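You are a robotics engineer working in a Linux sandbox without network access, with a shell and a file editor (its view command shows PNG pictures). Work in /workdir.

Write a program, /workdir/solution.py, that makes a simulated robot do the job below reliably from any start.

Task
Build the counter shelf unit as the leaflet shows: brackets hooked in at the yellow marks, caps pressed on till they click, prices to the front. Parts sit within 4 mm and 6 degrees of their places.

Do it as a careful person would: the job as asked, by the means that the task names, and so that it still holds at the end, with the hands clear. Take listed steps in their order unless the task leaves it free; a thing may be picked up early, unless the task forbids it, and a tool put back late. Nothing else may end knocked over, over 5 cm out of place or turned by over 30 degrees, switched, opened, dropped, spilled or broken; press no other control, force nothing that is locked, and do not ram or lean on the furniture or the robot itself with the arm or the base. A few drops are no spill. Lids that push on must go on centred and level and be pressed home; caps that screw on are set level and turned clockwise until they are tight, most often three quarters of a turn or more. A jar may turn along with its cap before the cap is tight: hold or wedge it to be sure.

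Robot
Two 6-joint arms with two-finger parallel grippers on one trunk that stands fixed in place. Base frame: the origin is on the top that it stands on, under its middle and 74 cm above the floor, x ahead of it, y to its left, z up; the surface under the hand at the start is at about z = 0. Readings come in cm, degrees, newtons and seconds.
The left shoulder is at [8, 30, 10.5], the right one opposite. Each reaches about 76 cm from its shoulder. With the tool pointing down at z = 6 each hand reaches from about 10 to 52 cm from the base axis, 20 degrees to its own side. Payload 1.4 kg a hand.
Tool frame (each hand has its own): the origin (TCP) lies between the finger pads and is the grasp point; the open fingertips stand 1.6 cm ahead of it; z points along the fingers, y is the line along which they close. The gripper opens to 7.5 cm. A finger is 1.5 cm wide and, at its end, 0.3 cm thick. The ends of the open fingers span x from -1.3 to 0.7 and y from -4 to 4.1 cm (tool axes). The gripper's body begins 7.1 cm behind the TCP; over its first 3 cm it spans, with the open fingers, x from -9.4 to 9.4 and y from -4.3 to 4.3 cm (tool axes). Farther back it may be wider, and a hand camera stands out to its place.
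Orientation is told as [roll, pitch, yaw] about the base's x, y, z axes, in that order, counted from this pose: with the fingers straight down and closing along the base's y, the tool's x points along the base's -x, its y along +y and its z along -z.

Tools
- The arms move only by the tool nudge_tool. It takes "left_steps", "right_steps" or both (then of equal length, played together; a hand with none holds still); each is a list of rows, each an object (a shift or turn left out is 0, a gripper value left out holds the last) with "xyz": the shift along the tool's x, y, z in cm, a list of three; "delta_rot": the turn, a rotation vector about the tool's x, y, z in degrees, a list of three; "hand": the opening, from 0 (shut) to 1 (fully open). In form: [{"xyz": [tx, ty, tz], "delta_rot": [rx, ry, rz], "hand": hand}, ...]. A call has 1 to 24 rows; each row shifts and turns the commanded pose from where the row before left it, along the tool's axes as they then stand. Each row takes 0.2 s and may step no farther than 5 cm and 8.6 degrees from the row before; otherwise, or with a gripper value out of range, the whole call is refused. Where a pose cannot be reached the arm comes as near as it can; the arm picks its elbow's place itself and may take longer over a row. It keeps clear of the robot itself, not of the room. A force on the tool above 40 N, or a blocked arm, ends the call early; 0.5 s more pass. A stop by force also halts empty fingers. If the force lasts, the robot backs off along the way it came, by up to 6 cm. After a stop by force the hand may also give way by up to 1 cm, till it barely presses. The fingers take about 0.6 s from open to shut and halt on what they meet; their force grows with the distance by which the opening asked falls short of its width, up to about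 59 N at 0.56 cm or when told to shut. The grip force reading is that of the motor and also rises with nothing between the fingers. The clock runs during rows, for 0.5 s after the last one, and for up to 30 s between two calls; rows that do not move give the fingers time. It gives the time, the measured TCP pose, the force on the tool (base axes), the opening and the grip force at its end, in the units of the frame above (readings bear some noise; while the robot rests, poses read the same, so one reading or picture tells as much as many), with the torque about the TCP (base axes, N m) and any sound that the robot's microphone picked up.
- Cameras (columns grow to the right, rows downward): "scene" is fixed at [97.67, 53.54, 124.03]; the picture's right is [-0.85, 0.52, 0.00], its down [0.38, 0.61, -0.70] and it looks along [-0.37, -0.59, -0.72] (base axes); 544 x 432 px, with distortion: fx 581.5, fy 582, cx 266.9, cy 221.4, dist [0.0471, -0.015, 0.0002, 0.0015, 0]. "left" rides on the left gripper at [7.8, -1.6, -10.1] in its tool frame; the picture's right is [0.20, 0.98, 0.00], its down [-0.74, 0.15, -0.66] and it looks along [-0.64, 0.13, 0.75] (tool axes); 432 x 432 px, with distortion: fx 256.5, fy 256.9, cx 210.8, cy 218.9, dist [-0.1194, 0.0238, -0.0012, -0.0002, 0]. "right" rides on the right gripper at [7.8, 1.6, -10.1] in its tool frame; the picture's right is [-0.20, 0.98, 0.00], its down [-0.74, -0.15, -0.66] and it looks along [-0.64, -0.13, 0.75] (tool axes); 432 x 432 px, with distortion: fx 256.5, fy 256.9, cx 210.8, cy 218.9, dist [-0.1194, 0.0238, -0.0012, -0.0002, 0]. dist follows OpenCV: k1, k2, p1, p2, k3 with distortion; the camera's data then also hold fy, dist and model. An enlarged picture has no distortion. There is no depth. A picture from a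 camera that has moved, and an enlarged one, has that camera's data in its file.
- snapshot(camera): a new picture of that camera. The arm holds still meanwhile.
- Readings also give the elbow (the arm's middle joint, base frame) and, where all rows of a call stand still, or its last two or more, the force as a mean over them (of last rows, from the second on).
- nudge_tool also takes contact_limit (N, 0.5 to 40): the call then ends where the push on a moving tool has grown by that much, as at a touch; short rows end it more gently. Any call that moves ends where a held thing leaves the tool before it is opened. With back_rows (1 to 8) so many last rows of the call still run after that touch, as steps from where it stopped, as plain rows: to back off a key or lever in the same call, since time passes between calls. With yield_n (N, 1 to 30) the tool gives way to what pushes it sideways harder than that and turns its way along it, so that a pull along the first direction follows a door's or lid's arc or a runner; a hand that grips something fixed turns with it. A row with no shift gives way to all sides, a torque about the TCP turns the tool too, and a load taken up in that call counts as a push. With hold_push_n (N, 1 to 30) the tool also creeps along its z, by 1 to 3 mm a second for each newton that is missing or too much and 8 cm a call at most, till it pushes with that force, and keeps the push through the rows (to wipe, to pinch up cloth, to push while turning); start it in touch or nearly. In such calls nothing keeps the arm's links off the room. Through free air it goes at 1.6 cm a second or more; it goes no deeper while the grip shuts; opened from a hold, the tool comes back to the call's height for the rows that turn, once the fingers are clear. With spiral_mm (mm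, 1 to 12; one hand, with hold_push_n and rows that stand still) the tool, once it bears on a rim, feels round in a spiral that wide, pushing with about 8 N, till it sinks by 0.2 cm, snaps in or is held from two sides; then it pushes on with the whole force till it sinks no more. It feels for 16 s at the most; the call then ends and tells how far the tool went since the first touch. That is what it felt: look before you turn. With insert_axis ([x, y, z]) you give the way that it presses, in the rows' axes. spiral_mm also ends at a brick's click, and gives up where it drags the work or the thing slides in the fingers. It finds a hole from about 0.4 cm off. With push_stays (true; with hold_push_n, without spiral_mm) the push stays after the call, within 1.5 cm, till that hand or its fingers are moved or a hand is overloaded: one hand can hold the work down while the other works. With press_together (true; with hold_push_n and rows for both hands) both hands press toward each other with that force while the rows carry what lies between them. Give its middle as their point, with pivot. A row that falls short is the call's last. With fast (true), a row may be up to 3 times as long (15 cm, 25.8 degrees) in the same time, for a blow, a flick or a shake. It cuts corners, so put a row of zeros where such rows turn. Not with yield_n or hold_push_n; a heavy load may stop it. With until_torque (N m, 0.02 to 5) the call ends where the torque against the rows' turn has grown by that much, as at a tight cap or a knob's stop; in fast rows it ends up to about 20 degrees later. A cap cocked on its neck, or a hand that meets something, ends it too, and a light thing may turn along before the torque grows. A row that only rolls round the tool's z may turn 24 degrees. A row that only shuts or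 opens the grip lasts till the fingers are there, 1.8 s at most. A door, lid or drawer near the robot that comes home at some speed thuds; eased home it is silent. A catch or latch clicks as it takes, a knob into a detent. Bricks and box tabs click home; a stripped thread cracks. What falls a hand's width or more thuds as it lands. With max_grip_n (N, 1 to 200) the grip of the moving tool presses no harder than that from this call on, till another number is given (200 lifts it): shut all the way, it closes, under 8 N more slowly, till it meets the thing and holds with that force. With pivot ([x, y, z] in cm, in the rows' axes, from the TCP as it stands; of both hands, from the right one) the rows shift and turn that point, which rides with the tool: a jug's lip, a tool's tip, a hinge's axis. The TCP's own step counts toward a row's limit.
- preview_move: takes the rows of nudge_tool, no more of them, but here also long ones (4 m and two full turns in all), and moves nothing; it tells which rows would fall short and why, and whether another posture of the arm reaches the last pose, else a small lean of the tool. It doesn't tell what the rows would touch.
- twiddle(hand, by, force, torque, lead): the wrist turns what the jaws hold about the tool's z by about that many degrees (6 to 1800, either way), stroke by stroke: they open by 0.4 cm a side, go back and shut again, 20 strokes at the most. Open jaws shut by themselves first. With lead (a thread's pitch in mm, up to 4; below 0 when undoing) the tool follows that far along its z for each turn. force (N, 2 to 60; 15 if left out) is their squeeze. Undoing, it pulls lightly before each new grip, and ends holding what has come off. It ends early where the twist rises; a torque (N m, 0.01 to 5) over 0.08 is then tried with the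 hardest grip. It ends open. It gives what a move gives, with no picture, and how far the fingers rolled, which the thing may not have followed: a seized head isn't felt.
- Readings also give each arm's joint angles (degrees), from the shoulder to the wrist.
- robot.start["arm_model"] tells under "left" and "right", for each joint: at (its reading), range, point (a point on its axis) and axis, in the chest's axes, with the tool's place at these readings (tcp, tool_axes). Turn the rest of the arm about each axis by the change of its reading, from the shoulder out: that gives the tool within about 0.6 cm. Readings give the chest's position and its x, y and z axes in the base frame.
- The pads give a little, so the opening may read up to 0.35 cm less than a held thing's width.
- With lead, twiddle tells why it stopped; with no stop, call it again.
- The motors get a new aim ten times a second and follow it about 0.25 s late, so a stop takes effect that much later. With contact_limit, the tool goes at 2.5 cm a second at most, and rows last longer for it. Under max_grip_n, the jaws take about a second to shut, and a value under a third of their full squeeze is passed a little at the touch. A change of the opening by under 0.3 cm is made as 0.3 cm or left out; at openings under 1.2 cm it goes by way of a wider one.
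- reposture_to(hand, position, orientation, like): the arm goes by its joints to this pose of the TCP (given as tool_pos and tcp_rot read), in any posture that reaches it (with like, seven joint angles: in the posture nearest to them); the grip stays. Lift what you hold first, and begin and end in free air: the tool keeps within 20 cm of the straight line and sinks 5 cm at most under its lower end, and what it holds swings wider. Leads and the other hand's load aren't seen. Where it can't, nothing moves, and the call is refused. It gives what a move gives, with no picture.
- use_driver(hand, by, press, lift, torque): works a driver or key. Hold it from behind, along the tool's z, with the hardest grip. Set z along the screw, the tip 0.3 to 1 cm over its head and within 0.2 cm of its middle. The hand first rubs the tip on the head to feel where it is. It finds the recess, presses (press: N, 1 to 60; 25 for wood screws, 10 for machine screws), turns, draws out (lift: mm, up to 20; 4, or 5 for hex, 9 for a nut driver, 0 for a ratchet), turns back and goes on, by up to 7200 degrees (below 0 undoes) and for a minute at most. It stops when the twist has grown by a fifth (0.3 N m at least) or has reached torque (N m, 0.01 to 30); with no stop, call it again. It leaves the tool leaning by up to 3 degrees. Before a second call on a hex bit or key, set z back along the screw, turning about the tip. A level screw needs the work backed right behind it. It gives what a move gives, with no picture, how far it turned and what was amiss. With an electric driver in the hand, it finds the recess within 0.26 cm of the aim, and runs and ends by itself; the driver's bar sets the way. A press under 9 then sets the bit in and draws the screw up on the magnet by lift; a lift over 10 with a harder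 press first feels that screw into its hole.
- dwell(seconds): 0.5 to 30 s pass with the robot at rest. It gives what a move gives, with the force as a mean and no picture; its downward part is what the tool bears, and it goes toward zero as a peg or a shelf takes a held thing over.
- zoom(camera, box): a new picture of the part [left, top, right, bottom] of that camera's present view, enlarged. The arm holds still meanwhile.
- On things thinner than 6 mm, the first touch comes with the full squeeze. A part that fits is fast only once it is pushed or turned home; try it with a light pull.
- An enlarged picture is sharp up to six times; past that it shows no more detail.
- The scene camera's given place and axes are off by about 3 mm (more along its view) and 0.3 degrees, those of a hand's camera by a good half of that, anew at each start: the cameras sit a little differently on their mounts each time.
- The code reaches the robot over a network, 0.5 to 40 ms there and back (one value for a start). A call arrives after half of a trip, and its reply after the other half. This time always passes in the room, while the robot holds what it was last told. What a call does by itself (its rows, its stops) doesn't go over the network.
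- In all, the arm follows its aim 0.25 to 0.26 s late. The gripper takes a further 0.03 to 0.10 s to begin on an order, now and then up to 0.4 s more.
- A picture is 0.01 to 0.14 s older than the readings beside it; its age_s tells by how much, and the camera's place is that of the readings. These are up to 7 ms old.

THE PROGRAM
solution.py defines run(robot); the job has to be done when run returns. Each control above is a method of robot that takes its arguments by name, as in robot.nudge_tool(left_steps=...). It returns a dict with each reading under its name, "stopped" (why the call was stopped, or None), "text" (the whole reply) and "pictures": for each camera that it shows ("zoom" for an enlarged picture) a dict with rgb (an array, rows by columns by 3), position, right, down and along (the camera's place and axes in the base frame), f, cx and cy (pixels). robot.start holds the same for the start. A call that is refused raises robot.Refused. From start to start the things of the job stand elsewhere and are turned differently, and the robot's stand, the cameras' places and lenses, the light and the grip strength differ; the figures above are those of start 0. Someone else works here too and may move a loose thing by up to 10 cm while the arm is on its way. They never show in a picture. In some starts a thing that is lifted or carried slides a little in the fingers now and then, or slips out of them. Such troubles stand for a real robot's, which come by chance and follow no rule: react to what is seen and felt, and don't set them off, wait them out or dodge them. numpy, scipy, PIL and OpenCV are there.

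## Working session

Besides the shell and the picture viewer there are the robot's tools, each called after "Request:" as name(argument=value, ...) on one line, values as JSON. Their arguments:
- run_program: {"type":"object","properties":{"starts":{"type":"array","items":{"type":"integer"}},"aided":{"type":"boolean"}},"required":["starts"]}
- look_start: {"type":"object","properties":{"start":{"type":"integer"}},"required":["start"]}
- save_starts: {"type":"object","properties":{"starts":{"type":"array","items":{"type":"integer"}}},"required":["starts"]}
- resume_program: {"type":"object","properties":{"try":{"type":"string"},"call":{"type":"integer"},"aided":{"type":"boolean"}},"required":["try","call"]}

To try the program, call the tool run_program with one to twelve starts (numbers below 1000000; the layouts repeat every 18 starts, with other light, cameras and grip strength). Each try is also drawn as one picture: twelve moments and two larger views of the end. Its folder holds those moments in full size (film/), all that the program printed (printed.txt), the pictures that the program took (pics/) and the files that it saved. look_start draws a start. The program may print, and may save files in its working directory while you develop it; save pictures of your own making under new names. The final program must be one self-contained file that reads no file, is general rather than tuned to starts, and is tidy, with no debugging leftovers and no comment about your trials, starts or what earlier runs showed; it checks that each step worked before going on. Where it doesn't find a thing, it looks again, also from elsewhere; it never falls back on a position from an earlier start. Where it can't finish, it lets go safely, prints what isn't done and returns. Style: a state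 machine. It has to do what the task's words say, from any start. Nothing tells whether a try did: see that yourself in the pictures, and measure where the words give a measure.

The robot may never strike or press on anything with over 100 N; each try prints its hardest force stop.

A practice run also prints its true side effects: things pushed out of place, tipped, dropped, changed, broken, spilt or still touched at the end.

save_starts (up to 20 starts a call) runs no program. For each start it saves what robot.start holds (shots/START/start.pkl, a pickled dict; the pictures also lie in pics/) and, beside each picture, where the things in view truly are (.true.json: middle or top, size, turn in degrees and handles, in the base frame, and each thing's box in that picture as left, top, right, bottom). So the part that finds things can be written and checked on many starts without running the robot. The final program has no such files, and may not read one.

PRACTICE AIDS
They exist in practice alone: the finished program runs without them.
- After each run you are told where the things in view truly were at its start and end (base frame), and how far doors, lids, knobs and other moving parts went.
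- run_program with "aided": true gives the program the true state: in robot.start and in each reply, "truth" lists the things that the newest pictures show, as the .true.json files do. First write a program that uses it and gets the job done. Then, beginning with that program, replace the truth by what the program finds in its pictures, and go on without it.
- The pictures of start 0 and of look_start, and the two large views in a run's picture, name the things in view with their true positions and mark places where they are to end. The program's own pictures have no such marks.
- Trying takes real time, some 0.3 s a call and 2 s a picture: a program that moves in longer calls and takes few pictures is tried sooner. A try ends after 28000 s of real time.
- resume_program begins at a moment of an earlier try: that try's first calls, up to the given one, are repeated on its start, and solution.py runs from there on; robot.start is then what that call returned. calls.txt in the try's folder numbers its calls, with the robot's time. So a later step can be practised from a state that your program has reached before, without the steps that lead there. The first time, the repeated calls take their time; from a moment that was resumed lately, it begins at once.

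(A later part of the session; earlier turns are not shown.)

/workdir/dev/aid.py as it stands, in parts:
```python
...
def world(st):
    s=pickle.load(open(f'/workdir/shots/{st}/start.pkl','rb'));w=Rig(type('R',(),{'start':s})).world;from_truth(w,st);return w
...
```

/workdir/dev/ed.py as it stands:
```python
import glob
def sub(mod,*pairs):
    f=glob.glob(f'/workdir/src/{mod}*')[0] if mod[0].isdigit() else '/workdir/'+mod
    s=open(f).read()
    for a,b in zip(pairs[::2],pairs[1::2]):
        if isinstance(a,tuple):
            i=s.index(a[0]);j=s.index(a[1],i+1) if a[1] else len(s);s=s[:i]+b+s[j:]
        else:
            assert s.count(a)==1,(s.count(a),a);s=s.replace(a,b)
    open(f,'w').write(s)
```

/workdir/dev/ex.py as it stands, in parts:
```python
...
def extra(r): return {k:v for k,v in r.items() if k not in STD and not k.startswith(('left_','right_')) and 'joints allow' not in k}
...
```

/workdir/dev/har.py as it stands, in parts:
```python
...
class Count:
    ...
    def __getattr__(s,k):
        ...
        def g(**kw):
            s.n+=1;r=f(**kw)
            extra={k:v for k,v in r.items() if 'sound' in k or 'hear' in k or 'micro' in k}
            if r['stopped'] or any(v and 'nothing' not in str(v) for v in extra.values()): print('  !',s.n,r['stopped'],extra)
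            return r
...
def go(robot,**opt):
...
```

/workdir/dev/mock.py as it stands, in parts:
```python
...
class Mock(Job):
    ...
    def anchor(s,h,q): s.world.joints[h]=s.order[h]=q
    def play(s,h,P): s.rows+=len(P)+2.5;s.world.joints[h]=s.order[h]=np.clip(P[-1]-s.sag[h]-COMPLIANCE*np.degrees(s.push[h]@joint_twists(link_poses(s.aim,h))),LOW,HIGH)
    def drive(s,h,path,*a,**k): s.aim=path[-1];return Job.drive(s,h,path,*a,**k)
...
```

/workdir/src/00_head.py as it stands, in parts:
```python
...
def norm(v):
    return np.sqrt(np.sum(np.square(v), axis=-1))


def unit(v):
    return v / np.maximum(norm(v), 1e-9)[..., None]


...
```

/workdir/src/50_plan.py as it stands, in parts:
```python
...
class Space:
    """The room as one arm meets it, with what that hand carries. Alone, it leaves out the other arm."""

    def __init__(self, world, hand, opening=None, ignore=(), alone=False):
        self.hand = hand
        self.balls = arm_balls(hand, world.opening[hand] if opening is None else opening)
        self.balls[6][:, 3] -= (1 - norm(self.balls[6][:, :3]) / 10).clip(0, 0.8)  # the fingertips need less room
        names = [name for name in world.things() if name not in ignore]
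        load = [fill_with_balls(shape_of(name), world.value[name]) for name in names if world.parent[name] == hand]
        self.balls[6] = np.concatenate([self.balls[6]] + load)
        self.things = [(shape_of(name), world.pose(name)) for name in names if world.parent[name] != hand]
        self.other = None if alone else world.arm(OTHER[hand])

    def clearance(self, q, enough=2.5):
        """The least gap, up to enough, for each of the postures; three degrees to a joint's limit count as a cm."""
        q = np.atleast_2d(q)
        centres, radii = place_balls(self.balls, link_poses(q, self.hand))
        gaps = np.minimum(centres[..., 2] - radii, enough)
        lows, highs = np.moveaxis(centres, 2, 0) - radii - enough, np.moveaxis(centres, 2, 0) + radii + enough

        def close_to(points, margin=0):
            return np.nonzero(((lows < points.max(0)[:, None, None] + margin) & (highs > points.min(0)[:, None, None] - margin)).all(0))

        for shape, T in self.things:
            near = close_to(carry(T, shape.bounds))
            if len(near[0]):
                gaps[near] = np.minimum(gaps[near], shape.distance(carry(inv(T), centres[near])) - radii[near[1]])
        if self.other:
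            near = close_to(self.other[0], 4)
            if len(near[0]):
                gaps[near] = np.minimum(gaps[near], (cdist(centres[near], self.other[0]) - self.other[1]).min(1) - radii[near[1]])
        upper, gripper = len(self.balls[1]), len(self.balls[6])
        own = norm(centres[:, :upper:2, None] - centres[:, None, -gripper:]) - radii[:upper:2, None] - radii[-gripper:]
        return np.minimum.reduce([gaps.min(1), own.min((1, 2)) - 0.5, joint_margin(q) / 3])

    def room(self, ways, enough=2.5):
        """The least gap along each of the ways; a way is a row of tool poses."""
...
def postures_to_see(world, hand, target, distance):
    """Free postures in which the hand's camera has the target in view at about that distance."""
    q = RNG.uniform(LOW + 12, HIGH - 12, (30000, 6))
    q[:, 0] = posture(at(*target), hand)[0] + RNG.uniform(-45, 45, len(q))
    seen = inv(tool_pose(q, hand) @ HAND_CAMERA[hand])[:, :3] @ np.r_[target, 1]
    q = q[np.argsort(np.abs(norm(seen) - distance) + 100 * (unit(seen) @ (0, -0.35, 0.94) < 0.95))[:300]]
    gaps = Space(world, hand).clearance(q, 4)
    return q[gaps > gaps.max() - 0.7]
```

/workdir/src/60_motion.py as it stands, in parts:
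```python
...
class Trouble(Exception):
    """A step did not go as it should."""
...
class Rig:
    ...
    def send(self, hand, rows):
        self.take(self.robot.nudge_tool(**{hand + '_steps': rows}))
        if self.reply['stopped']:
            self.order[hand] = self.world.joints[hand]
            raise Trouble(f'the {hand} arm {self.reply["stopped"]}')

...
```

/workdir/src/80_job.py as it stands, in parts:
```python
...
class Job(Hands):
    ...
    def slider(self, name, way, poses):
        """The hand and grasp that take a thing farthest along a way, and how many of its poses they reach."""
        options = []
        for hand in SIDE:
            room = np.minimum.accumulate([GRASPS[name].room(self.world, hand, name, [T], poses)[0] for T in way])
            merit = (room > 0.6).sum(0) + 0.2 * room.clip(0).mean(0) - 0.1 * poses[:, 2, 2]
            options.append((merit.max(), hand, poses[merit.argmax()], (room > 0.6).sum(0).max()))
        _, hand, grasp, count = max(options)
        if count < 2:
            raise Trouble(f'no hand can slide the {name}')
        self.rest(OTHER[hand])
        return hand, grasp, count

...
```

Request:
run_program(starts=[3], aided=true)

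```text
start 3: the program ran to its end; ended at 16 s after 79 calls; force stops 0; side effects: none; picture: runs/020_start3/film.png
truly, at the start (base frame, cm): shelf unit base middle [22.8, -41.5, 2.6], turned 90.0 degrees; slotted upright middle [33.5, -6.8, 13.9], turned 90.0 degrees; slotted upright middle [23.5, -6.8, 13.9], turned 90.0 degrees; back panel middle [31.5, -23.9, 3.9], turned 180.0 degrees; back panel middle [31.5, -20.6, 3.9], turned 180.0 degrees; back panel middle [31.5, -17.3, 3.9], turned 180.0 degrees; shelf bracket middle [40.9, -53.2, 3.5], turned 90.0 degrees; shelf bracket middle [40.9, -49.0, 3.5], turned 90.0 degrees; small shelf middle [31.5, -76.7, 2.3], turned 180.0 degrees; price rail middle [31.5, -14.0, 1.7], turned -180.0 degrees; shelf bracket middle [40.9, -44.8, 3.5], turned 90.0 degrees; shelf bracket middle [40.9, -40.6, 3.5], turned 90.0 degrees; small shelf middle [31.5, -64.3, 2.3], turned -180.0 degrees; price rail middle [31.5, -10.8, 1.7], turned -180.0 degrees; post cap middle [34.8, -35.4, 1.3], turned -147.0 degrees; post cap middle [40.7, -29.4, 1.3], turned 137.0 degrees
truly, at the end (base frame, cm): shelf unit base middle [22.8, -41.5, 2.6], turned 90.0 degrees; slotted upright middle [33.5, -6.8, 13.9], turned 90.0 degrees; slotted upright middle [23.5, -6.8, 13.9], turned 90.0 degrees; back panel middle [31.5, -23.9, 3.9], turned 180.0 degrees; back panel middle [31.5, -20.6, 3.9], turned 180.0 degrees; back panel middle [31.5, -17.3, 3.9], turned 180.0 degrees; shelf bracket middle [40.9, -53.2, 3.5], turned 90.0 degrees; shelf bracket middle [40.9, -49.0, 3.5], turned 90.0 degrees; small shelf middle [31.5, -76.7, 2.3], turned 180.0 degrees; price rail middle [31.5, -14.0, 1.7], turned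 -180.0 degrees; shelf bracket middle [40.9, -44.8, 3.5], turned 90.0 degrees; shelf bracket middle [40.9, -40.6, 3.5], turned 90.0 degrees; small shelf middle [31.5, -64.3, 2.3], turned -180.0 degrees; price rail middle [31.5, -10.8, 1.7], turned -180.0 degrees; post cap middle [34.8, -35.4, 1.3], turned -147.0 degrees; post cap middle [40.7, -29.4, 1.3], turned 137.0 degrees
```

```bash
cd /workdir && head -1 runs/020*/log.txt; grep -v '^left' runs/020*/log.txt | sort -n | tr -d '(,' | sed 's/other arm//' | paste - - | cut -c1-150
```

```text
every row is in reach
every row is in reach	every row is in reach
free every row is in reach np.float64-0.01472831676113473) 6 0 -1 1) 6 0 2 -4))	free every row is in reach np.float64-0.08345004910367204) 6 -2 -1 -2)
free every row is in reach np.float64-0.11552807152320277) 6 -6 2 -6) 6 0 3 -8))	free every row is in reach np.float64-0.11560797403072043) 6 0 -1 1) 
free every row is in reach np.float64-0.12425052694150063) 6 -1 1 0) 6 0 -1 1))	free every row is in reach np.float64-0.12468508114356258) 6 0 1 1) 6 
free every row is in reach np.float64-0.15326349977691367) 6 -4 2 -4) 6 0 1 1))	free every row is in reach np.float64-0.1741383869232579) 6 -1 -1 0) 6
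free every row is in reach np.float64-0.18428239751591424) 6 -4 -2 -4) 6 0 2 -4))	free every row is in reach np.float64-0.2772306985992732) 6 -8 -2 -6
free every row is in reach np.float64-0.27966850033946233) 6 0 -1 1) 6 -1 1 -2))	free every row is in reach np.float64-0.30318574005766374) 6 0 -2 -4)
free every row is in reach np.float64-0.3100517850322031) 6 -1 -1 0) 6 0 1 0))	free every row is in reach np.float64-0.3142270418571578) 6 -6 -2 -6) 6
free every row is in reach np.float64-0.318251870171936) 6 0 1 1) 6 -2 2 -4))	free every row is in reach np.float64-0.33768418536650363) 6 0 1 0) 6 0 
free every row is in reach np.float64-0.36890508523254983) 6 0 -1 1) 6 0 2 -4))	free every row is in reach np.float64-0.37924301487394885) 6 0 -1 1) 6
free every row is in reach np.float64-0.4034524042490803) 6 -1 -1 0) 6 0 1 1))	free every row is in reach np.float64-0.4275269975677599) 6 0 1 1) 6 0 
free every row is in reach np.float64-0.44342472279232437) 6 0 -1 0) 6 -1 1 0))	free every row is in reach np.float64-0.45716333862102054) 6 -4 -2 -4)
free every row is in reach np.float64-0.4867614720495006) 6 -1 -1 -2) 6 0 -1 1))	free every row is in reach np.float64-0.5222535229635517) 6 -1 -1 0) 
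free every row is in reach np.float64-0.522727916142278) 6 -4 -2 -4) 6 0 2 -4))	free every row is in reach np.float64-0.5393142278892722) 6 -1 -1 0) 6
free every row is in reach np.float64-0.5540474156543691) 6 -4 2 -4) 6 0 1 0))	free every row is in reach np.float64-0.5608225143573052) 6 0 -1 1) 6 -
free every row is in reach np.float64-0.6021028508506465) 6 -1 1 0) 6 0 1 1))	free every row is in reach np.float64-0.6059573290102583) 6 0 1 1) 6 -2 
free every row is in reach np.float64-0.6074048388059563) 6 0 -1 0) 6 0 1 1))	free every row is in reach np.float64-0.6101559513255996) 6 -8 -3 -8) 6 
free every row is in reach np.float64-0.6485312395923137) 6 0 -1 1) 6 -1 1 0))	free every row is in reach np.float64-0.6512373325841008) 6 0 1 1) 6 0 
free every row is in reach np.float64-0.7003151174185183) 6 -1 1 0) 6 0 -1 -8))	free every row is in reach np.float64-0.7306897330062597) 6 -4 -2 -4) 
free every row is in reach np.float64-0.7363712914468376) 6 -1 -1 0) 6 0 1 -2))	free every row is in reach np.float64-0.7483641557218603) 6 -6 -2 -6) 
free every row is in reach np.float64-0.7590747802534086) 6 0 -1 0) 6 0 2 -4))	free every row is in reach np.float64-0.7757132185244656) 6 0 1 -2) 6 -
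free every row is in reach np.float64-0.8126341580671914) 6 -4 2 -4) 6 0 1 0))	free every row is in reach np.float64-0.8245750824889805) 6 -1 1 0) 6 0
free every row is in reach np.float64-0.8245828789485778) 6 0 -1 1) 6 -3 3 -8))	free every row is in reach np.float64-0.8390018421646426) 6 -2 -1 -2) 
free every row is in reach np.float64-0.8461112245839717) 6 0 1 0) 6 -4 2 -4))	free every row is in reach np.float64-0.8489055185202898) 6 -1 -1 -2) 6
free every row is in reach np.float64-0.8568730359345416) 6 0 -1 -2) 6 0 1 0))	free every row is in reach np.float64-0.9033012721863134) 6 -4 2 -4) 6 
free every row is in reach np.float64-0.9214508919887353) 6 0 1 0) 6 -2 2 -6))	free every row is in reach np.float64-0.9336055620653225) 6 -1 -1 0) 6 
free every row is in reach np.float64-0.9361388050936166) 6 0 -1 0) 6 0 2 -6))	free every row is in reach np.float64-0.9575714342384488) 6 0 -1 0) 6 0
free every row is in reach np.float64-0.9846552578012879) 6 -1 -1 0) 6 0 2 -4))	free every row is in reach np.float64-1.018527959455288) 6 -1 -1 0) 6 
free every row is in reach np.float64-1.0504742334073187) 6 -2 -1 -2) 6 -1 1 0))	free every row is in reach np.float64-1.0522265852862964) 6 8 -2 -11)
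free every row is in reach np.float64-1.0653031876394832) 6 8 -2 -11) 6 8 2 -11))	free every row is in reach np.float64-1.0711944702521297) 6 -1 1 0) 
free every row is in reach np.float64-1.0712931687316911) 6 -1 -1 0) 6 0 2 -6))	free every row is in reach np.float64-1.0793479458479007) 6 -1 -1 0) 6
free every row is in reach np.float64-1.1537815682082089) 6 -1 -1 0) 6 0 2 -4))	free every row is in reach np.float64-1.180679158417183) 6 0 1 1) 6 0 
free every row is in reach np.float64-1.182439859178766) 6 0 -1 1) 6 -3 3 -8))	free every row is in reach np.float64-1.2347264066834107) 6 -2 -1 -2) 6
free every row is in reach np.float64-1.2454626066474896) 6 0 -1 0) 6 -2 2 -6))	free every row is in reach np.float64-1.2732376971121255) 6 -1 -1 0) 6
free every row is in reach np.float64-1.2811688804299022) 6 0 -1 1) 6 0 1 -8))	free every row is in reach np.float64-1.313137516851845) 6 -1 1 0) 6 -2
free every row is in reach np.float64-1.3539417993807095) 6 0 -1 0) 6 -3 1 -8))	free every row is in reach np.float64-1.4355599096237168) 6 -2 -1 -2) 
free every row is in reach np.float64-1.5029956648572647) 6 -1 -1 0) 6 -3 3 -8))	
```

```bash
cd /workdir/dev; python - <<'E'
from ed import sub
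sub('50',"        self.other = None if alone else world.arm(OTHER[hand])\n","        centres, radii = world.arm(OTHER[hand])\n        self.other = (centres[:1], radii[:1] + 5) if alone else (centres, radii + (radii > 2))\n",
"Alone, it leaves out the other arm.","Alone, it meets only the other arm's shoulder.",
'''        if self.other:
            near = close_to(self.other[0], 4)
            if len(near[0]):
                gaps[near] =''','''        near = close_to(self.other[0], self.other[1].max())
        if len(near[0]):
            gaps[near] =''',
"    q = q[np.argsort(np.abs(norm(seen) - distance) + 100 * (unit(seen) @ (0, -0.35, 0.94) < 0.95))[:300]]\n","    aimed = unit(seen) @ (0, -0.3, 0.954) > 0.96\n    q = q[aimed][np.argsort(np.abs(norm(seen[aimed]) - distance))[:150]]\n",
"(30000, 6)","(60000, 6)")
sub('60',('''        if self.reply['stopped']:''','    def play'),'''        if self.reply['stopped'] or 'out of reach' in self.reply['text']:
            self.order[hand], self.push[hand] = self.world.joints[hand], np.zeros(6)
            raise Trouble(f'the {hand} arm stopped: {self.reply["stopped"] or "out of reach"}')

''')
sub('80',"+ 0.2 * room.clip(0).mean(0) - 0.1 * poses[:, 2, 2]","+ 0.2 * room.clip(0).mean(0) - 0.5 * poses[:, 2, 2]")
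sub('dev/har.py',"extra={k:v for k,v in r.items() if 'sound' in k or 'hear' in k or 'micro' in k}","extra=[l[:200] for l in r['text'].split('\\n') if l and not l.startswith(('time_s','left_','right_','chest','truth','picture'))] if k not in('zoom','snapshot') else []",
"any(v and 'nothing' not in str(v) for v in extra.values())","extra")
E
cd ..; cat > solution.py <<'E'
import sys;sys.path.insert(0,'/workdir/dev')
from har import *
def run(robot):
    sys.stdout=open('log.txt','w',1)
    go(robot)
E
```

```text
(no output)
```

Request:
run_program(starts=[12], aided=true)

```text
start 12: the program ran to its end; ended at 116 s after 69 calls; force stops 0; side effects: su base is still touched; picture: runs/021_start12/film.png
truly, at the start (base frame, cm): shelf unit base middle [22.8, -36.5, 2.6], turned 90.0 degrees; slotted upright middle [33.5, -1.8, 13.9], turned 90.0 degrees; slotted upright middle [23.5, -1.8, 13.9], turned 90.0 degrees; back panel middle [31.5, -18.9, 3.9], turned 180.0 degrees; back panel middle [31.5, -15.6, 3.9], turned 180.0 degrees; back panel middle [31.5, -12.3, 3.9], turned 180.0 degrees; shelf bracket middle [40.9, -48.2, 3.5], turned 90.0 degrees; shelf bracket middle [40.9, -44.0, 3.5], turned 90.0 degrees; small shelf middle [31.5, -71.7, 2.3], turned 180.0 degrees; price rail middle [31.5, -9.0, 1.7], turned -180.0 degrees; shelf bracket middle [40.9, -39.8, 3.5], turned 90.0 degrees; shelf bracket middle [40.9, -35.6, 3.5], turned 90.0 degrees; small shelf middle [31.5, -59.3, 2.3], turned -180.0 degrees; price rail middle [31.5, -5.8, 1.7], turned -180.0 degrees; post cap middle [42.9, -30.0, 1.3], turned 90.0 degrees; post cap middle [38.9, -25.5, 1.3], turned 90.0 degrees
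truly, at the end (base frame, cm): shelf unit base middle [20.4, -25.3, 2.6], turned 91.0 degrees; slotted upright middle [44.8, -1.2, 13.9], turned 94.0 degrees; slotted upright middle [34.9, -2.0, 13.9], turned 94.0 degrees; back panel middle [44.1, -18.5, 3.9], turned -176.0 degrees; back panel middle [43.8, -15.2, 3.9], turned -176.0 degrees; back panel middle [43.6, -11.9, 3.9], turned -176.0 degrees; shelf bracket middle [40.9, -48.2, 3.5], turned 90.0 degrees; shelf bracket middle [40.9, -44.0, 3.5], turned 90.0 degrees; small shelf middle [31.5, -71.7, 2.3], turned 180.0 degrees; price rail middle [43.4, -8.6, 1.7], turned -176.0 degrees; shelf bracket middle [40.9, -39.8, 3.5], turned 90.0 degrees; shelf bracket middle [40.9, -35.6, 3.5], turned 90.0 degrees; small shelf middle [31.5, -59.3, 2.3], turned -180.0 degrees; price rail middle [43.1, -5.4, 1.7], turned -176.0 degrees; post cap middle [42.9, -30.0, 1.3], turned 90.0 degrees; post cap middle [38.9, -25.5, 1.3], turned 90.0 degrees
```

```bash
cd /workdir && cat runs/021_start12/log.txt | grep -v settle | cut -c1-160 | head -90
```

```text
== 0 survey ['upright 1'] t0
  ! 2 None ["right joints allow a turn about the tool's z of: [120.0, -120.0]"]
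  ! 4 None ["left joints allow a turn about the tool's z of: [120.0, -120.0]"]
== 9 calibrate ['upright 1'] t8
  ! 10 None ["right joints allow a turn about the tool's z of: [70.0, -170.0]"]
  ! 12 None ["right joints allow a turn about the tool's z of: [20.0, -240.0]"]
  ! 14 None ["right joints allow a turn about the tool's z of: [140.0, -110.0]"]
  ! 16 None ["right joints allow a turn about the tool's z of: [60.0, -200.0]"]
  ! 18 None ["right joints allow a turn about the tool's z of: [120.0, -120.0]"]
  ! 19 None ["left joints allow a turn about the tool's z of: [140.0, -110.0]"]
  ! 21 None ["left joints allow a turn about the tool's z of: [40.0, -210.0]"]
  ! 23 None ["left joints allow a turn about the tool's z of: [200.0, -70.0]"]
  ! 25 None ["left joints allow a turn about the tool's z of: [130.0, -140.0]"]
  ! 27 None ["left joints allow a turn about the tool's z of: [120.0, -120.0]"]
== 27 clear_way ['upright 1'] t48
  reach left rack [-9.    8.17  3.3   0.    0.   30.  ] [-88.  30.  95.  53. -50. -89.]
  ! 28 None ["left joints allow a turn about the tool's z of: [160.0, -80.0]"]
  ! 29 None ["left joints allow a turn about the tool's z of: [220.0, -20.0]"]
  see 31 rack 0.97 moved -0.25 -0.11 0.02 -0.01 -0.01 -0.03
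  ! 32 None ["left joints allow a turn about the tool's z of: [80.0, -20.0]"]
  ! 33 None ["left joints allow a turn about the tool's z of: [80.0, -20.0]"]
  ! 34 None ["left joints allow a turn about the tool's z of: [80.0, -20.0]"]
  see 35 rack 0.97 moved -0.07 -0.03 0.30 -0.06 0.04 -0.01
  ! 36 None ["left joints allow a turn about the tool's z of: [40.0, -20.0]"]
   gl 36 reach l err 0.10 0.04 0.22 | 0.29 -0.00 -0.42 F [-1. -0.  1.] 
  ! 37 None ["left joints allow a turn about the tool's z of: [40.0, -20.0]"]
  grip 37 left 0.0 40.2
  ! 38 None ["left joints allow a turn about the tool's z of: [210.0, -30.0]"]
   gl 38 slide l err 0.53 0.20 0.24 | -0.46 -0.06 0.22 F [-2.  0.  0.] [4.  0.1 0.1]
  ! 39 None ["left joints allow a turn about the tool's z of: [200.0, -30.0]"]
   gl 39 slide l err 0.26 -0.17 0.37 | -0.72 -0.17 -0.21 F [-3. -1. -0.] [ 3.2 -0.5 -0. ]
  ! 40 None ["left joints allow a turn about the tool's z of: [200.0, -40.0]"]
   gl 40 slide l err 0.37 -0.02 0.38 | -0.52 -0.24 0.00 F [-2.  0.  0.] [ 2.7  0.4 -0. ]
  ! 41 None ["left joints allow a turn about the tool's z of: [190.0, -40.0]"]
   gl 41 slide l err 0.14 -0.08 0.42 | -0.58 -0.08 -0.06 F [-2. -0.  0.] [ 2.2  0.1 -0. ]
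  ! 42 None ["left joints allow a turn about the tool's z of: [190.0, -50.0]"]
   gl 42 slide l err -0.09 -0.09 0.46 | -0.67 0.18 -0.32 F [-3.  1.  0.] [ 2.   0.1 -0. ]
  ! 43 None ["left joints allow a turn about the tool's z of: [190.0, -50.0]"]
   gl 43 slide l err -0.22 -0.14 0.56 | -0.75 0.23 -0.69 F [-3.  0.  1.] [ 2.2  0.2 -0. ]
  ! 44 None ["left joints allow a turn about the tool's z of: [190.0, -50.0]"]
   gl 44 slide l err -0.26 -0.09 0.50 | -1.16 0.45 0.01 F [-4. -0.  0.] [ 1.5  1.9 -0. ]
  ! 45 None ["left joints allow a turn about the tool's z of: [190.0, -50.0]"]
   gl 45 let_go l err -0.03 -0.12 0.05 | -0.13 -0.00 -0.37 F [-1. -0.  0.] 
  ! 46 None ["left joints allow a turn about the tool's z of: [190.0, -50.0]"]
  ! 47 None ["left joints allow a turn about the tool's z of: [190.0, -50.0]"]
   gl 47 let_go l err 0.23 -0.04 -0.06 | 0.13 0.23 -0.16 F [-0. -1.  1.] 
  ! 48 None ["left joints allow a turn about the tool's z of: [170.0, -70.0]"]
  ! 49 None ["left joints allow a turn about the tool's z of: [120.0, -120.0]"]
  see 50 rack 0.97 moved -0.06 0.07 0.07 0.02 0.00 0.01
== 50 clear_way ['upright 1'] t87
== 50 move_base ['upright 1'] t87
  reach right base [ -6.24  12.     3.7    0.    90.   -15.  ] [ 54. -14. 140.  66.   9. -36.]
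  ! 51 None ["right joints allow a turn about the tool's z of: [120.0, -120.0]"]
  ! 52 None ["right joints allow a turn about the tool's z of: [170.0, -90.0]"]
  see 54 base 0.99 moved 0.08 -0.12 0.10 0.04 0.04 0.00
  ! 55 None ["right joints allow a turn about the tool's z of: [170.0, -60.0]"]
  ! 56 None ["right joints allow a turn about the tool's z of: [170.0, -60.0]"]
  ! 57 None ["right joints allow a turn about the tool's z of: [170.0, -60.0]"]
  see 58 base 0.98 moved -0.15 0.03 -0.13 -0.03 0.02 0.00
  ! 59 None ["right joints allow a turn about the tool's z of: [10.0, -40.0]"]
   gl 59 reach r err -0.21 0.18 0.02 | 0.50 0.08 0.27 F [-0.  0. -0.] 
  ! 60 None ["right joints allow a turn about the tool's z of: [10.0, -60.0]"]
  grip 60 right 4.51 54.2
  ! 61 None ["right joints allow a turn about the tool's z of: [160.0, -90.0]"]
   gl 61 slide r err -0.16 -1.58 -0.09 | -3.76 1.20 2.36 F [  5. -12.  -1.] [-4.7  7.7 -0.1]
  ! 62 None ["right joints allow a turn about the tool's z of: [160.0, -90.0]"]
   gl 62 slide r err -0.17 -1.39 -0.11 | -3.24 1.06 2.23 F [  4. -14.  -1.] [-2.1  9.9  0. ]
  ! 63 None ["right joints allow a turn about the tool's z of: [160.0, -100.0]"]
   gl 63 slide r err -0.25 -1.09 -0.10 | -2.43 1.13 2.05 F [  5. -14.   0.] [-2.5 11.5  0. ]
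  ! 64 None ["right joints allow a turn about the tool's z of: [160.0, -100.0]"]
   gl 64 slide r err -0.23 -0.85 -0.12 | -2.01 1.07 1.69 F [  3. -13.   1.] [-1.9 12.4  0. ]
  ! 65 None ["right joints allow a turn about the tool's z of: [160.0, -100.0]"]
   gl 65 slide r err -0.24 -0.71 -0.12 | -1.50 1.11 1.50 F [  4. -15.   0.] [-1.6 13.2  0. ]
  ! 66 None ["right joints allow a turn about the tool's z of: [150.0, -100.0]"]
   gl 66 slide r err -0.45 -0.50 -0.08 | -0.63 1.64 1.63 F [  6. -16.  -1.] [-3.2 16.2  0. ]
  ! 67 None ["right joints allow a turn about the tool's z of: [150.0, -90.0]"]
   gl 67 slide r err -0.36 -0.71 -0.03 | -1.03 1.50 1.08 F [  1. -17.   0.] [ 0.8 17.1  0. ]
  ! 68 None ["right joints allow a turn about the tool's z of: [150.0, -90.0]"]
   gl 68 slide r err -0.37 -0.40 0.02 | -0.12 1.50 1.43 F [  2. -18.   0.] [ 1.  18.2  0. ]
  ! 69 stopped in row 5 (right hand): the arm was blocked; the commanded pose is now the measured one ["right joints allow a turn about the tool's z of: [150.0,
FAILED [('move_base', 174), ('slide', 97), ('glide', 31), ('glide', 120), ('drive', 111), ('play', 86), ('send', 75)] Trouble('the right arm stopped: stopped in
```

```bash
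cd /workdir && wc -l src/* dev/*.py && cat src/00_head* src/10_arm* src/20_shape*
```

```text
    82 src/00_head.py
   106 src/10_arm.py
    84 src/20_shape.py
    77 src/25_parts.py
   109 src/30_world.py
   134 src/40_vision.py
   122 src/50_plan.py
   152 src/60_motion.py
    93 src/70_grasp.py
    57 src/72_pass.py
    52 src/75_site.py
   267 src/80_job.py
    61 dev/aid.py
    32 dev/armfit.py
    63 dev/ba.py
    43 dev/cad.py
    10 dev/ed.py
    48 dev/ex.py
   131 dev/feas.py
    65 dev/har.py
    57 dev/kin.py
    17 dev/kin0.py
    32 dev/lib.py
    22 dev/lim.py
    30 dev/meas.py
    22 dev/mock.py
    92 dev/old_site.py
    39 dev/s2.py
    51 dev/sites.py
    58 dev/study.py
    14 dev/t.py
    12 dev/t2.py
    32 dev/t3.py
    12 dev/t4.py
    10 dev/t5.py
    19 dev/track.py
    37 dev/vw.py
  2344 total
"""Builds the counter shelf unit: uprights, back panels, caps, then brackets, shelf and price rail twice."""
import copy
import itertools

import cv2
import numpy as np
from scipy.ndimage import grey_erosion
from scipy.spatial import ConvexHull
from scipy.spatial.distance import cdist
from scipy.spatial.transform import Rotation

RNG = np.random.default_rng(1)


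# ---------------------------------------------------------------- geometry (cm, degrees, 4 x 4 poses)

def at(x=0.0, y=0.0, z=0.0):
    T = np.eye(4)
    T[:3, 3] = x, y, z
    return T


def turn(axis, degrees):
    """Turn about axis 0, 1 or 2; an array of angles gives an array of poses."""
    a = np.radians(degrees)
    i, j = (axis + 1) % 3, (axis + 2) % 3
    T = np.zeros(np.shape(a) + (4, 4))
    T[..., 3, 3] = T[..., axis, axis] = 1
    T[..., i, i] = T[..., j, j] = np.cos(a)
    T[..., j, i], T[..., i, j] = np.sin(a), -np.sin(a)
    return T


def screw(step):
    """The pose of a six-vector: rotation vector, then shift."""
    T = at(*step[3:])
    T[:3, :3] = cv2.Rodrigues(np.radians(np.array(step[:3], float)))[0]
    return T


def unscrew(T):
    return np.r_[Rotation.from_matrix(T[:3, :3]).as_rotvec(degrees=True), T[:3, 3]]


def inv(T):
    return np.linalg.inv(T)


def carry(T, points):
    """Points given in the pose T, seen from outside."""
    return np.asarray(points, float) @ T[:3, :3].T + T[:3, 3]


def norm(v):
    return np.sqrt(np.sum(np.square(v), axis=-1))


def unit(v):
    return v / np.maximum(norm(v), 1e-9)[..., None]


def yaw_of(T):
    return np.degrees(np.arctan2(T[1, 0], T[0, 0]))


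def flat(T, z=0.0):
    return at(T[0, 3], T[1, 3], z) @ turn(2, yaw_of(T))


def between(A, B, share):
    return A @ screw(share * unscrew(inv(A) @ B))


def axes_pose(position, x, y, z):
    u, _, v = np.linalg.svd(np.array([x, y, z], float).T)
    T = at(*position)
    T[:3, :3] = u @ v
    return T


DOWN = turn(1, 180)
UP = np.array([0, 0, 1.0])


# ---------------------------------------------------------------- the arms

SIDE = {'right': -1, 'left': 1}
OTHER = {'right': 'left', 'left': 'right'}
AXES = (2, 1, 1, 1, 0, 2)
LINKS = (at(), at(2), at(z=26.4), at(-6, 0, 24.5), at(z=7.4), at())
TCP = at(4.4, 0, 16.63)
LOW = np.array([-148, -88, 22, -88, -88, -118.0])
HIGH = np.array([148, 118, 175, 88, 88, 118.0])
MASSES = ((1, 1.3, (0, 0, 13)), (2, 0.95, (-5, 0, 12)), (3, 0.46, (-5, 0, 6)), (4, 0.37, (0, 0, 0)), (5, 0.7, (0, 0, 7)))
HAND_CAMERA = {hand: axes_pose((7.77, -1.61 * s, -10.1), (0.2029 * s, 0.9792, 0), (-0.7385, 0.153 * s, -0.6567),
                               (-0.643, 0.1332 * s, 0.7542)) for hand, s in SIDE.items()}


def mount(hand):
    return at(6, 30 * SIDE[hand], 10.5)


def link_poses(q, hand):
    """Poses of the six links and of the tool, for one posture or an array of them."""
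    poses, T = [], mount(hand)
    for i in range(6):
        T = T @ LINKS[i] @ turn(AXES[i], q[..., i])
        poses.append(T)
    return poses + [T @ TCP]


def tool_pose(q, hand):
    return link_poses(q, hand)[6]


def posture(T, hand):
    """Joint angles for tool poses. What is too far away gets an elbow angle beyond its limit."""
    wrist = (T @ inv(TCP))[..., :3, 3] - mount(hand)[:3, 3]
    swing = np.degrees(np.arctan2(wrist[..., 1], wrist[..., 0]))
    R = turn(2, -swing) @ T
    pitch = (np.arctan2(R[..., 0, 2], R[..., 2, 2]) + np.pi / 4) % (2 * np.pi) - np.pi / 4
    out = norm(wrist[..., :2]) - 2 - 7.4 * np.sin(pitch)
    up = wrist[..., 2] - 7.4 * np.cos(pitch)
    upper, fore = 26.4, np.hypot(6, 24.5)
    bend = np.arccos(np.clip((out ** 2 + up ** 2 - upper ** 2 - fore ** 2) / (2 * upper * fore), -1, 1))
    shoulder = np.arctan2(out, up) - np.arctan2(fore * np.sin(bend), upper + fore * np.cos(bend))
    elbow = bend + np.arctan2(6, 24.5)
    return np.degrees(np.stack([np.radians(swing), shoulder, elbow, pitch - shoulder - elbow,
                                np.arcsin(np.clip(-R[..., 1, 2], -1, 1)), np.arctan2(R[..., 1, 0], R[..., 1, 1])], -1))


def joint_margin(q):
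    """Degrees left to the nearest joint limit; a wrist close to the first joint's axis counts as one."""
    a, b, c = np.moveaxis(np.radians(np.cumsum(q[..., 1:4], -1)), -1, 0)
    out = 2 + 26.4 * np.sin(a) + 24.5 * np.sin(b) - 6 * np.cos(b) + 7.4 * np.sin(c)
    return np.minimum(np.minimum(q - LOW, HIGH - q).min(-1), 3 * (out - 2.5))


def joint_twists(poses):
    """How the tool moves for a degree of each joint: turn (radians) and shift about the origin, 6 x 6."""
    axes = np.array([poses[i][:3, AXES[i]] for i in range(6)])
    points = np.array([poses[i][:3, 3] for i in range(6)])
    return np.radians(np.c_[axes, np.cross(points, axes)].T)


def weight_torques(poses):
    """Torque of the arm's own weight about each joint, N m."""
    torques = np.zeros(6)
    for link, mass, centre in MASSES:
        x = carry(poses[link], centre)
        for i in range(link + 1):
            lever, axis = x - poses[i][:3, 3], poses[i][:3, AXES[i]]
            torques[i] += 0.0981 * mass * (lever[0] * axis[1] - lever[1] * axis[0])
    return torques


def beads(a, b, radius, count):
    return np.c_[np.linspace(a, b, count), np.full(count, radius)]


FINGER = np.r_[[(0.3, 0.15, 1.3, 0.35), (-0.25, 0.15, 1.3, 0.35), (0.3, 0.3, 0.5, 0.42), (-0.75, 0.3, 0.5, 0.42)],
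               beads((0.2, 0.45, -0.5), (-1.4, 0.45, -0.5), 0.55, 3), beads((0, 0.7, -1.8), (-2.2, 0.7, -1.8), 0.75, 3),
               beads((-0.2, 1.1, -3.6), (-3.7, 1.1, -3.6), 1.05, 3), beads((-0.4, 1.5, -5.6), (-8.4, 1.5, -6.3), 1.25, 5)]


def arm_balls(hand, opening):
    """Balls (centre, radius) that fill each link, and the gripper at this opening; the fingers' come last."""
    side = -SIDE[hand]
    gripper = [beads((-1, 0.3 * side, -11.7), (6.3, 1.3 * side, -11.2), 0.8, 7), [(8.4, 1.7 * side, -10.9, 1.55), (-8.6, 0, -9.6, 1.6)]]
    gripper += [beads((x, -3.4, -7.6), (x, 3.4, -7.6), 1.35, 4) for x in (-8.4, -5.7, -3, -0.4)]
    gripper += [(FINGER + (0, opening / 2, 0, 0)) * (1, s, 1, 1) for s in (-1, 1)]
    return {1: np.r_[[(0, 0, 0, 4.6)], beads((0, 0, 5), (0, 0, 21), 3.2, 7), beads((0, -1, 26.4), (0, 1, 26.4), 3.8, 2)],
            2: np.r_[beads((-3.5, 0, 0.5), (-6.5, 0, 1.5), 3.7, 2), beads((-6, 0, 5), (-6, 0, 20), 3.0, 7),
                     beads((-6, -1, 24.5), (-6, 1, 24.5), 3.4, 2)],
            3: np.r_[[(0, 0, 2.5, 3.3), (-3.5, 0, 3.5, 2.5)], beads((-4.5, 0, 7.4), (-7.2, 0, 7.4), 3.3, 2)],
            4: beads((0, 0, -0.5), (0, 0, 6), 3.1, 4),
            6: np.concatenate(gripper)}


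def hand_balls(hand, opening):
    """Balls that fill the wrist and the gripper, in the tool's axes."""
    return np.r_[beads((-4.4, 0, -10), (-4.4, 0, -17), 3.1, 4), arm_balls(hand, opening)[6]]


def place_balls(balls, poses):
    """Centres and radii of the balls of all links, for one posture or an array of them."""
    centres = [b[:, :3] @ np.swapaxes(poses[k][..., :3, :3], -1, -2) + poses[k][..., None, :3, 3] for k, b in balls.items()]
    return np.concatenate(centres, -2), np.concatenate([b[:, 3] for b in balls.values()])


# ---------------------------------------------------------------- shapes of things

def box(x, y, z):
    return np.array(list(itertools.product(x, y, z)), float)


def prism(outline, axis, span):
    """A convex outline drawn out along an axis."""
    return np.concatenate([np.insert(np.array(outline, float), axis, v, axis=1) for v in span])


def ring(radius, z, count=24):
    a = np.arange(count) * 2 * np.pi / count
    return np.c_[radius * np.cos(a), radius * np.sin(a), np.full(count, z)]


class Shape:
    """A union of convex solids, with points along its outer edges and round its painted marks."""
    STEP = 0.1

    def __init__(self, solids, marks=(), blocks=None):
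        self.corners = np.concatenate(solids)
        self.low, self.high = self.corners.min(0), self.corners.max(0)
        self.middle = (self.low + self.high) / 2
        self.bounds = box(*zip(self.low, self.high))
        self.blocks = [(s.min(0), s.max(0)) for s in blocks or solids]
        self.planes = [np.unique(ConvexHull(s).equations.round(5), axis=0) for s in solids]
        edges = [edge for s, planes in zip(solids, self.planes) for edge in self.edges_of(s, planes)]
        edges += [(a, b, face, face) for outline, face in marks for a, b in zip(outline, np.roll(outline, 1, 0))]
        rows = []
        for number, (a, b, first, second) in enumerate(edges):
            count = max(int(norm(b - a) / self.STEP), 1)
            k = np.arange(count)
            rows.append(np.c_[a + np.outer((k + 0.5) / count, b - a), np.tile(np.r_[unit(b - a), first, second, number], (count, 1)),
                              k - count // 2, (np.minimum(k, count - 1 - k) + 0.5) * norm(b - a) / count])
        rows = np.concatenate(rows)
        points, first, second = rows[:, :3], rows[:, 6:9], rows[:, 9:12]
        blunt = (first * second).sum(1)[:, None]
        buried = np.zeros(len(rows), bool)
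        for face, other in ((first, second), (second, first)):
            buried |= self.contains(points + 0.03 * unit(other - blunt * face) - 0.002 * face)
        rows = rows[~buried | (blunt[:, 0] > 0.9999)]
        self.points, self.tangents, self.faces = rows[:, :3], rows[:, 3:6], rows[:, 6:12].reshape(-1, 2, 3)
        self.edge, self.rank, self.inset = rows[:, 12].astype(int), rows[:, 13].astype(int), rows[:, 14]
        blunt = (self.faces[:, 0] * self.faces[:, 1]).sum(1)
        self.rounded = (blunt > 0.85) & (blunt < 0.9999)
        self.outward = unit(self.faces.sum(1))

    @staticmethod
    def edges_of(corners, planes):
        on = np.abs(corners @ planes[:, :3].T + planes[:, 3]) < 1e-3
        for i, j in zip(*np.nonzero(np.triu(on.astype(int) @ on.T, 1) == 2)):
            yield (corners[i], corners[j], *planes[on[i] & on[j], :3])

    def contains(self, points):
        return np.any([(points @ p[:, :3].T + p[:, 3]).max(1) < 1e-4 for p in self.planes], axis=0)

    def distance(self, points):
        """How far points lie outside the shape's blocks."""
        outs = [np.maximum(low - points, points - high) for low, high in self.blocks]
        return np.min([norm(out.clip(0)) + out.max(-1).clip(None, 0) for out in outs], axis=0)

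    def hides(self, eye, points):
        """Which of the points this shape hides from the eye (all in the shape's own axes)."""
        rays = points - eye + 1e-9
        a, b = (self.low - eye) / rays, (self.high - eye) / rays
        near = np.flatnonzero(np.minimum(a, b).max(1).clip(0) < np.maximum(a, b).min(1).clip(None, 1))
        hidden = np.zeros(len(points), bool)
        for planes in self.planes:
            if not len(near):
                break
            slope = rays[near] @ planes[:, :3].T + 1e-12
            t = -(planes[:, :3] @ eye + planes[:, 3]) / slope
            hit = np.where(slope < 0, t, 0).max(1) < np.where(slope > 0, t, 1).min(1)
            hidden[near[hit]] = True
            near = near[~hit]
        return hidden

    def facing(self, eye):
        """Edge points on the eye's side; of rounded surfaces, only those on the outline."""
        front = np.einsum('nkc,nc->nk', self.faces, eye - self.points) > 0
        return np.where(self.rounded, front[:, 0] != front[:, 1], front.any(1))
```

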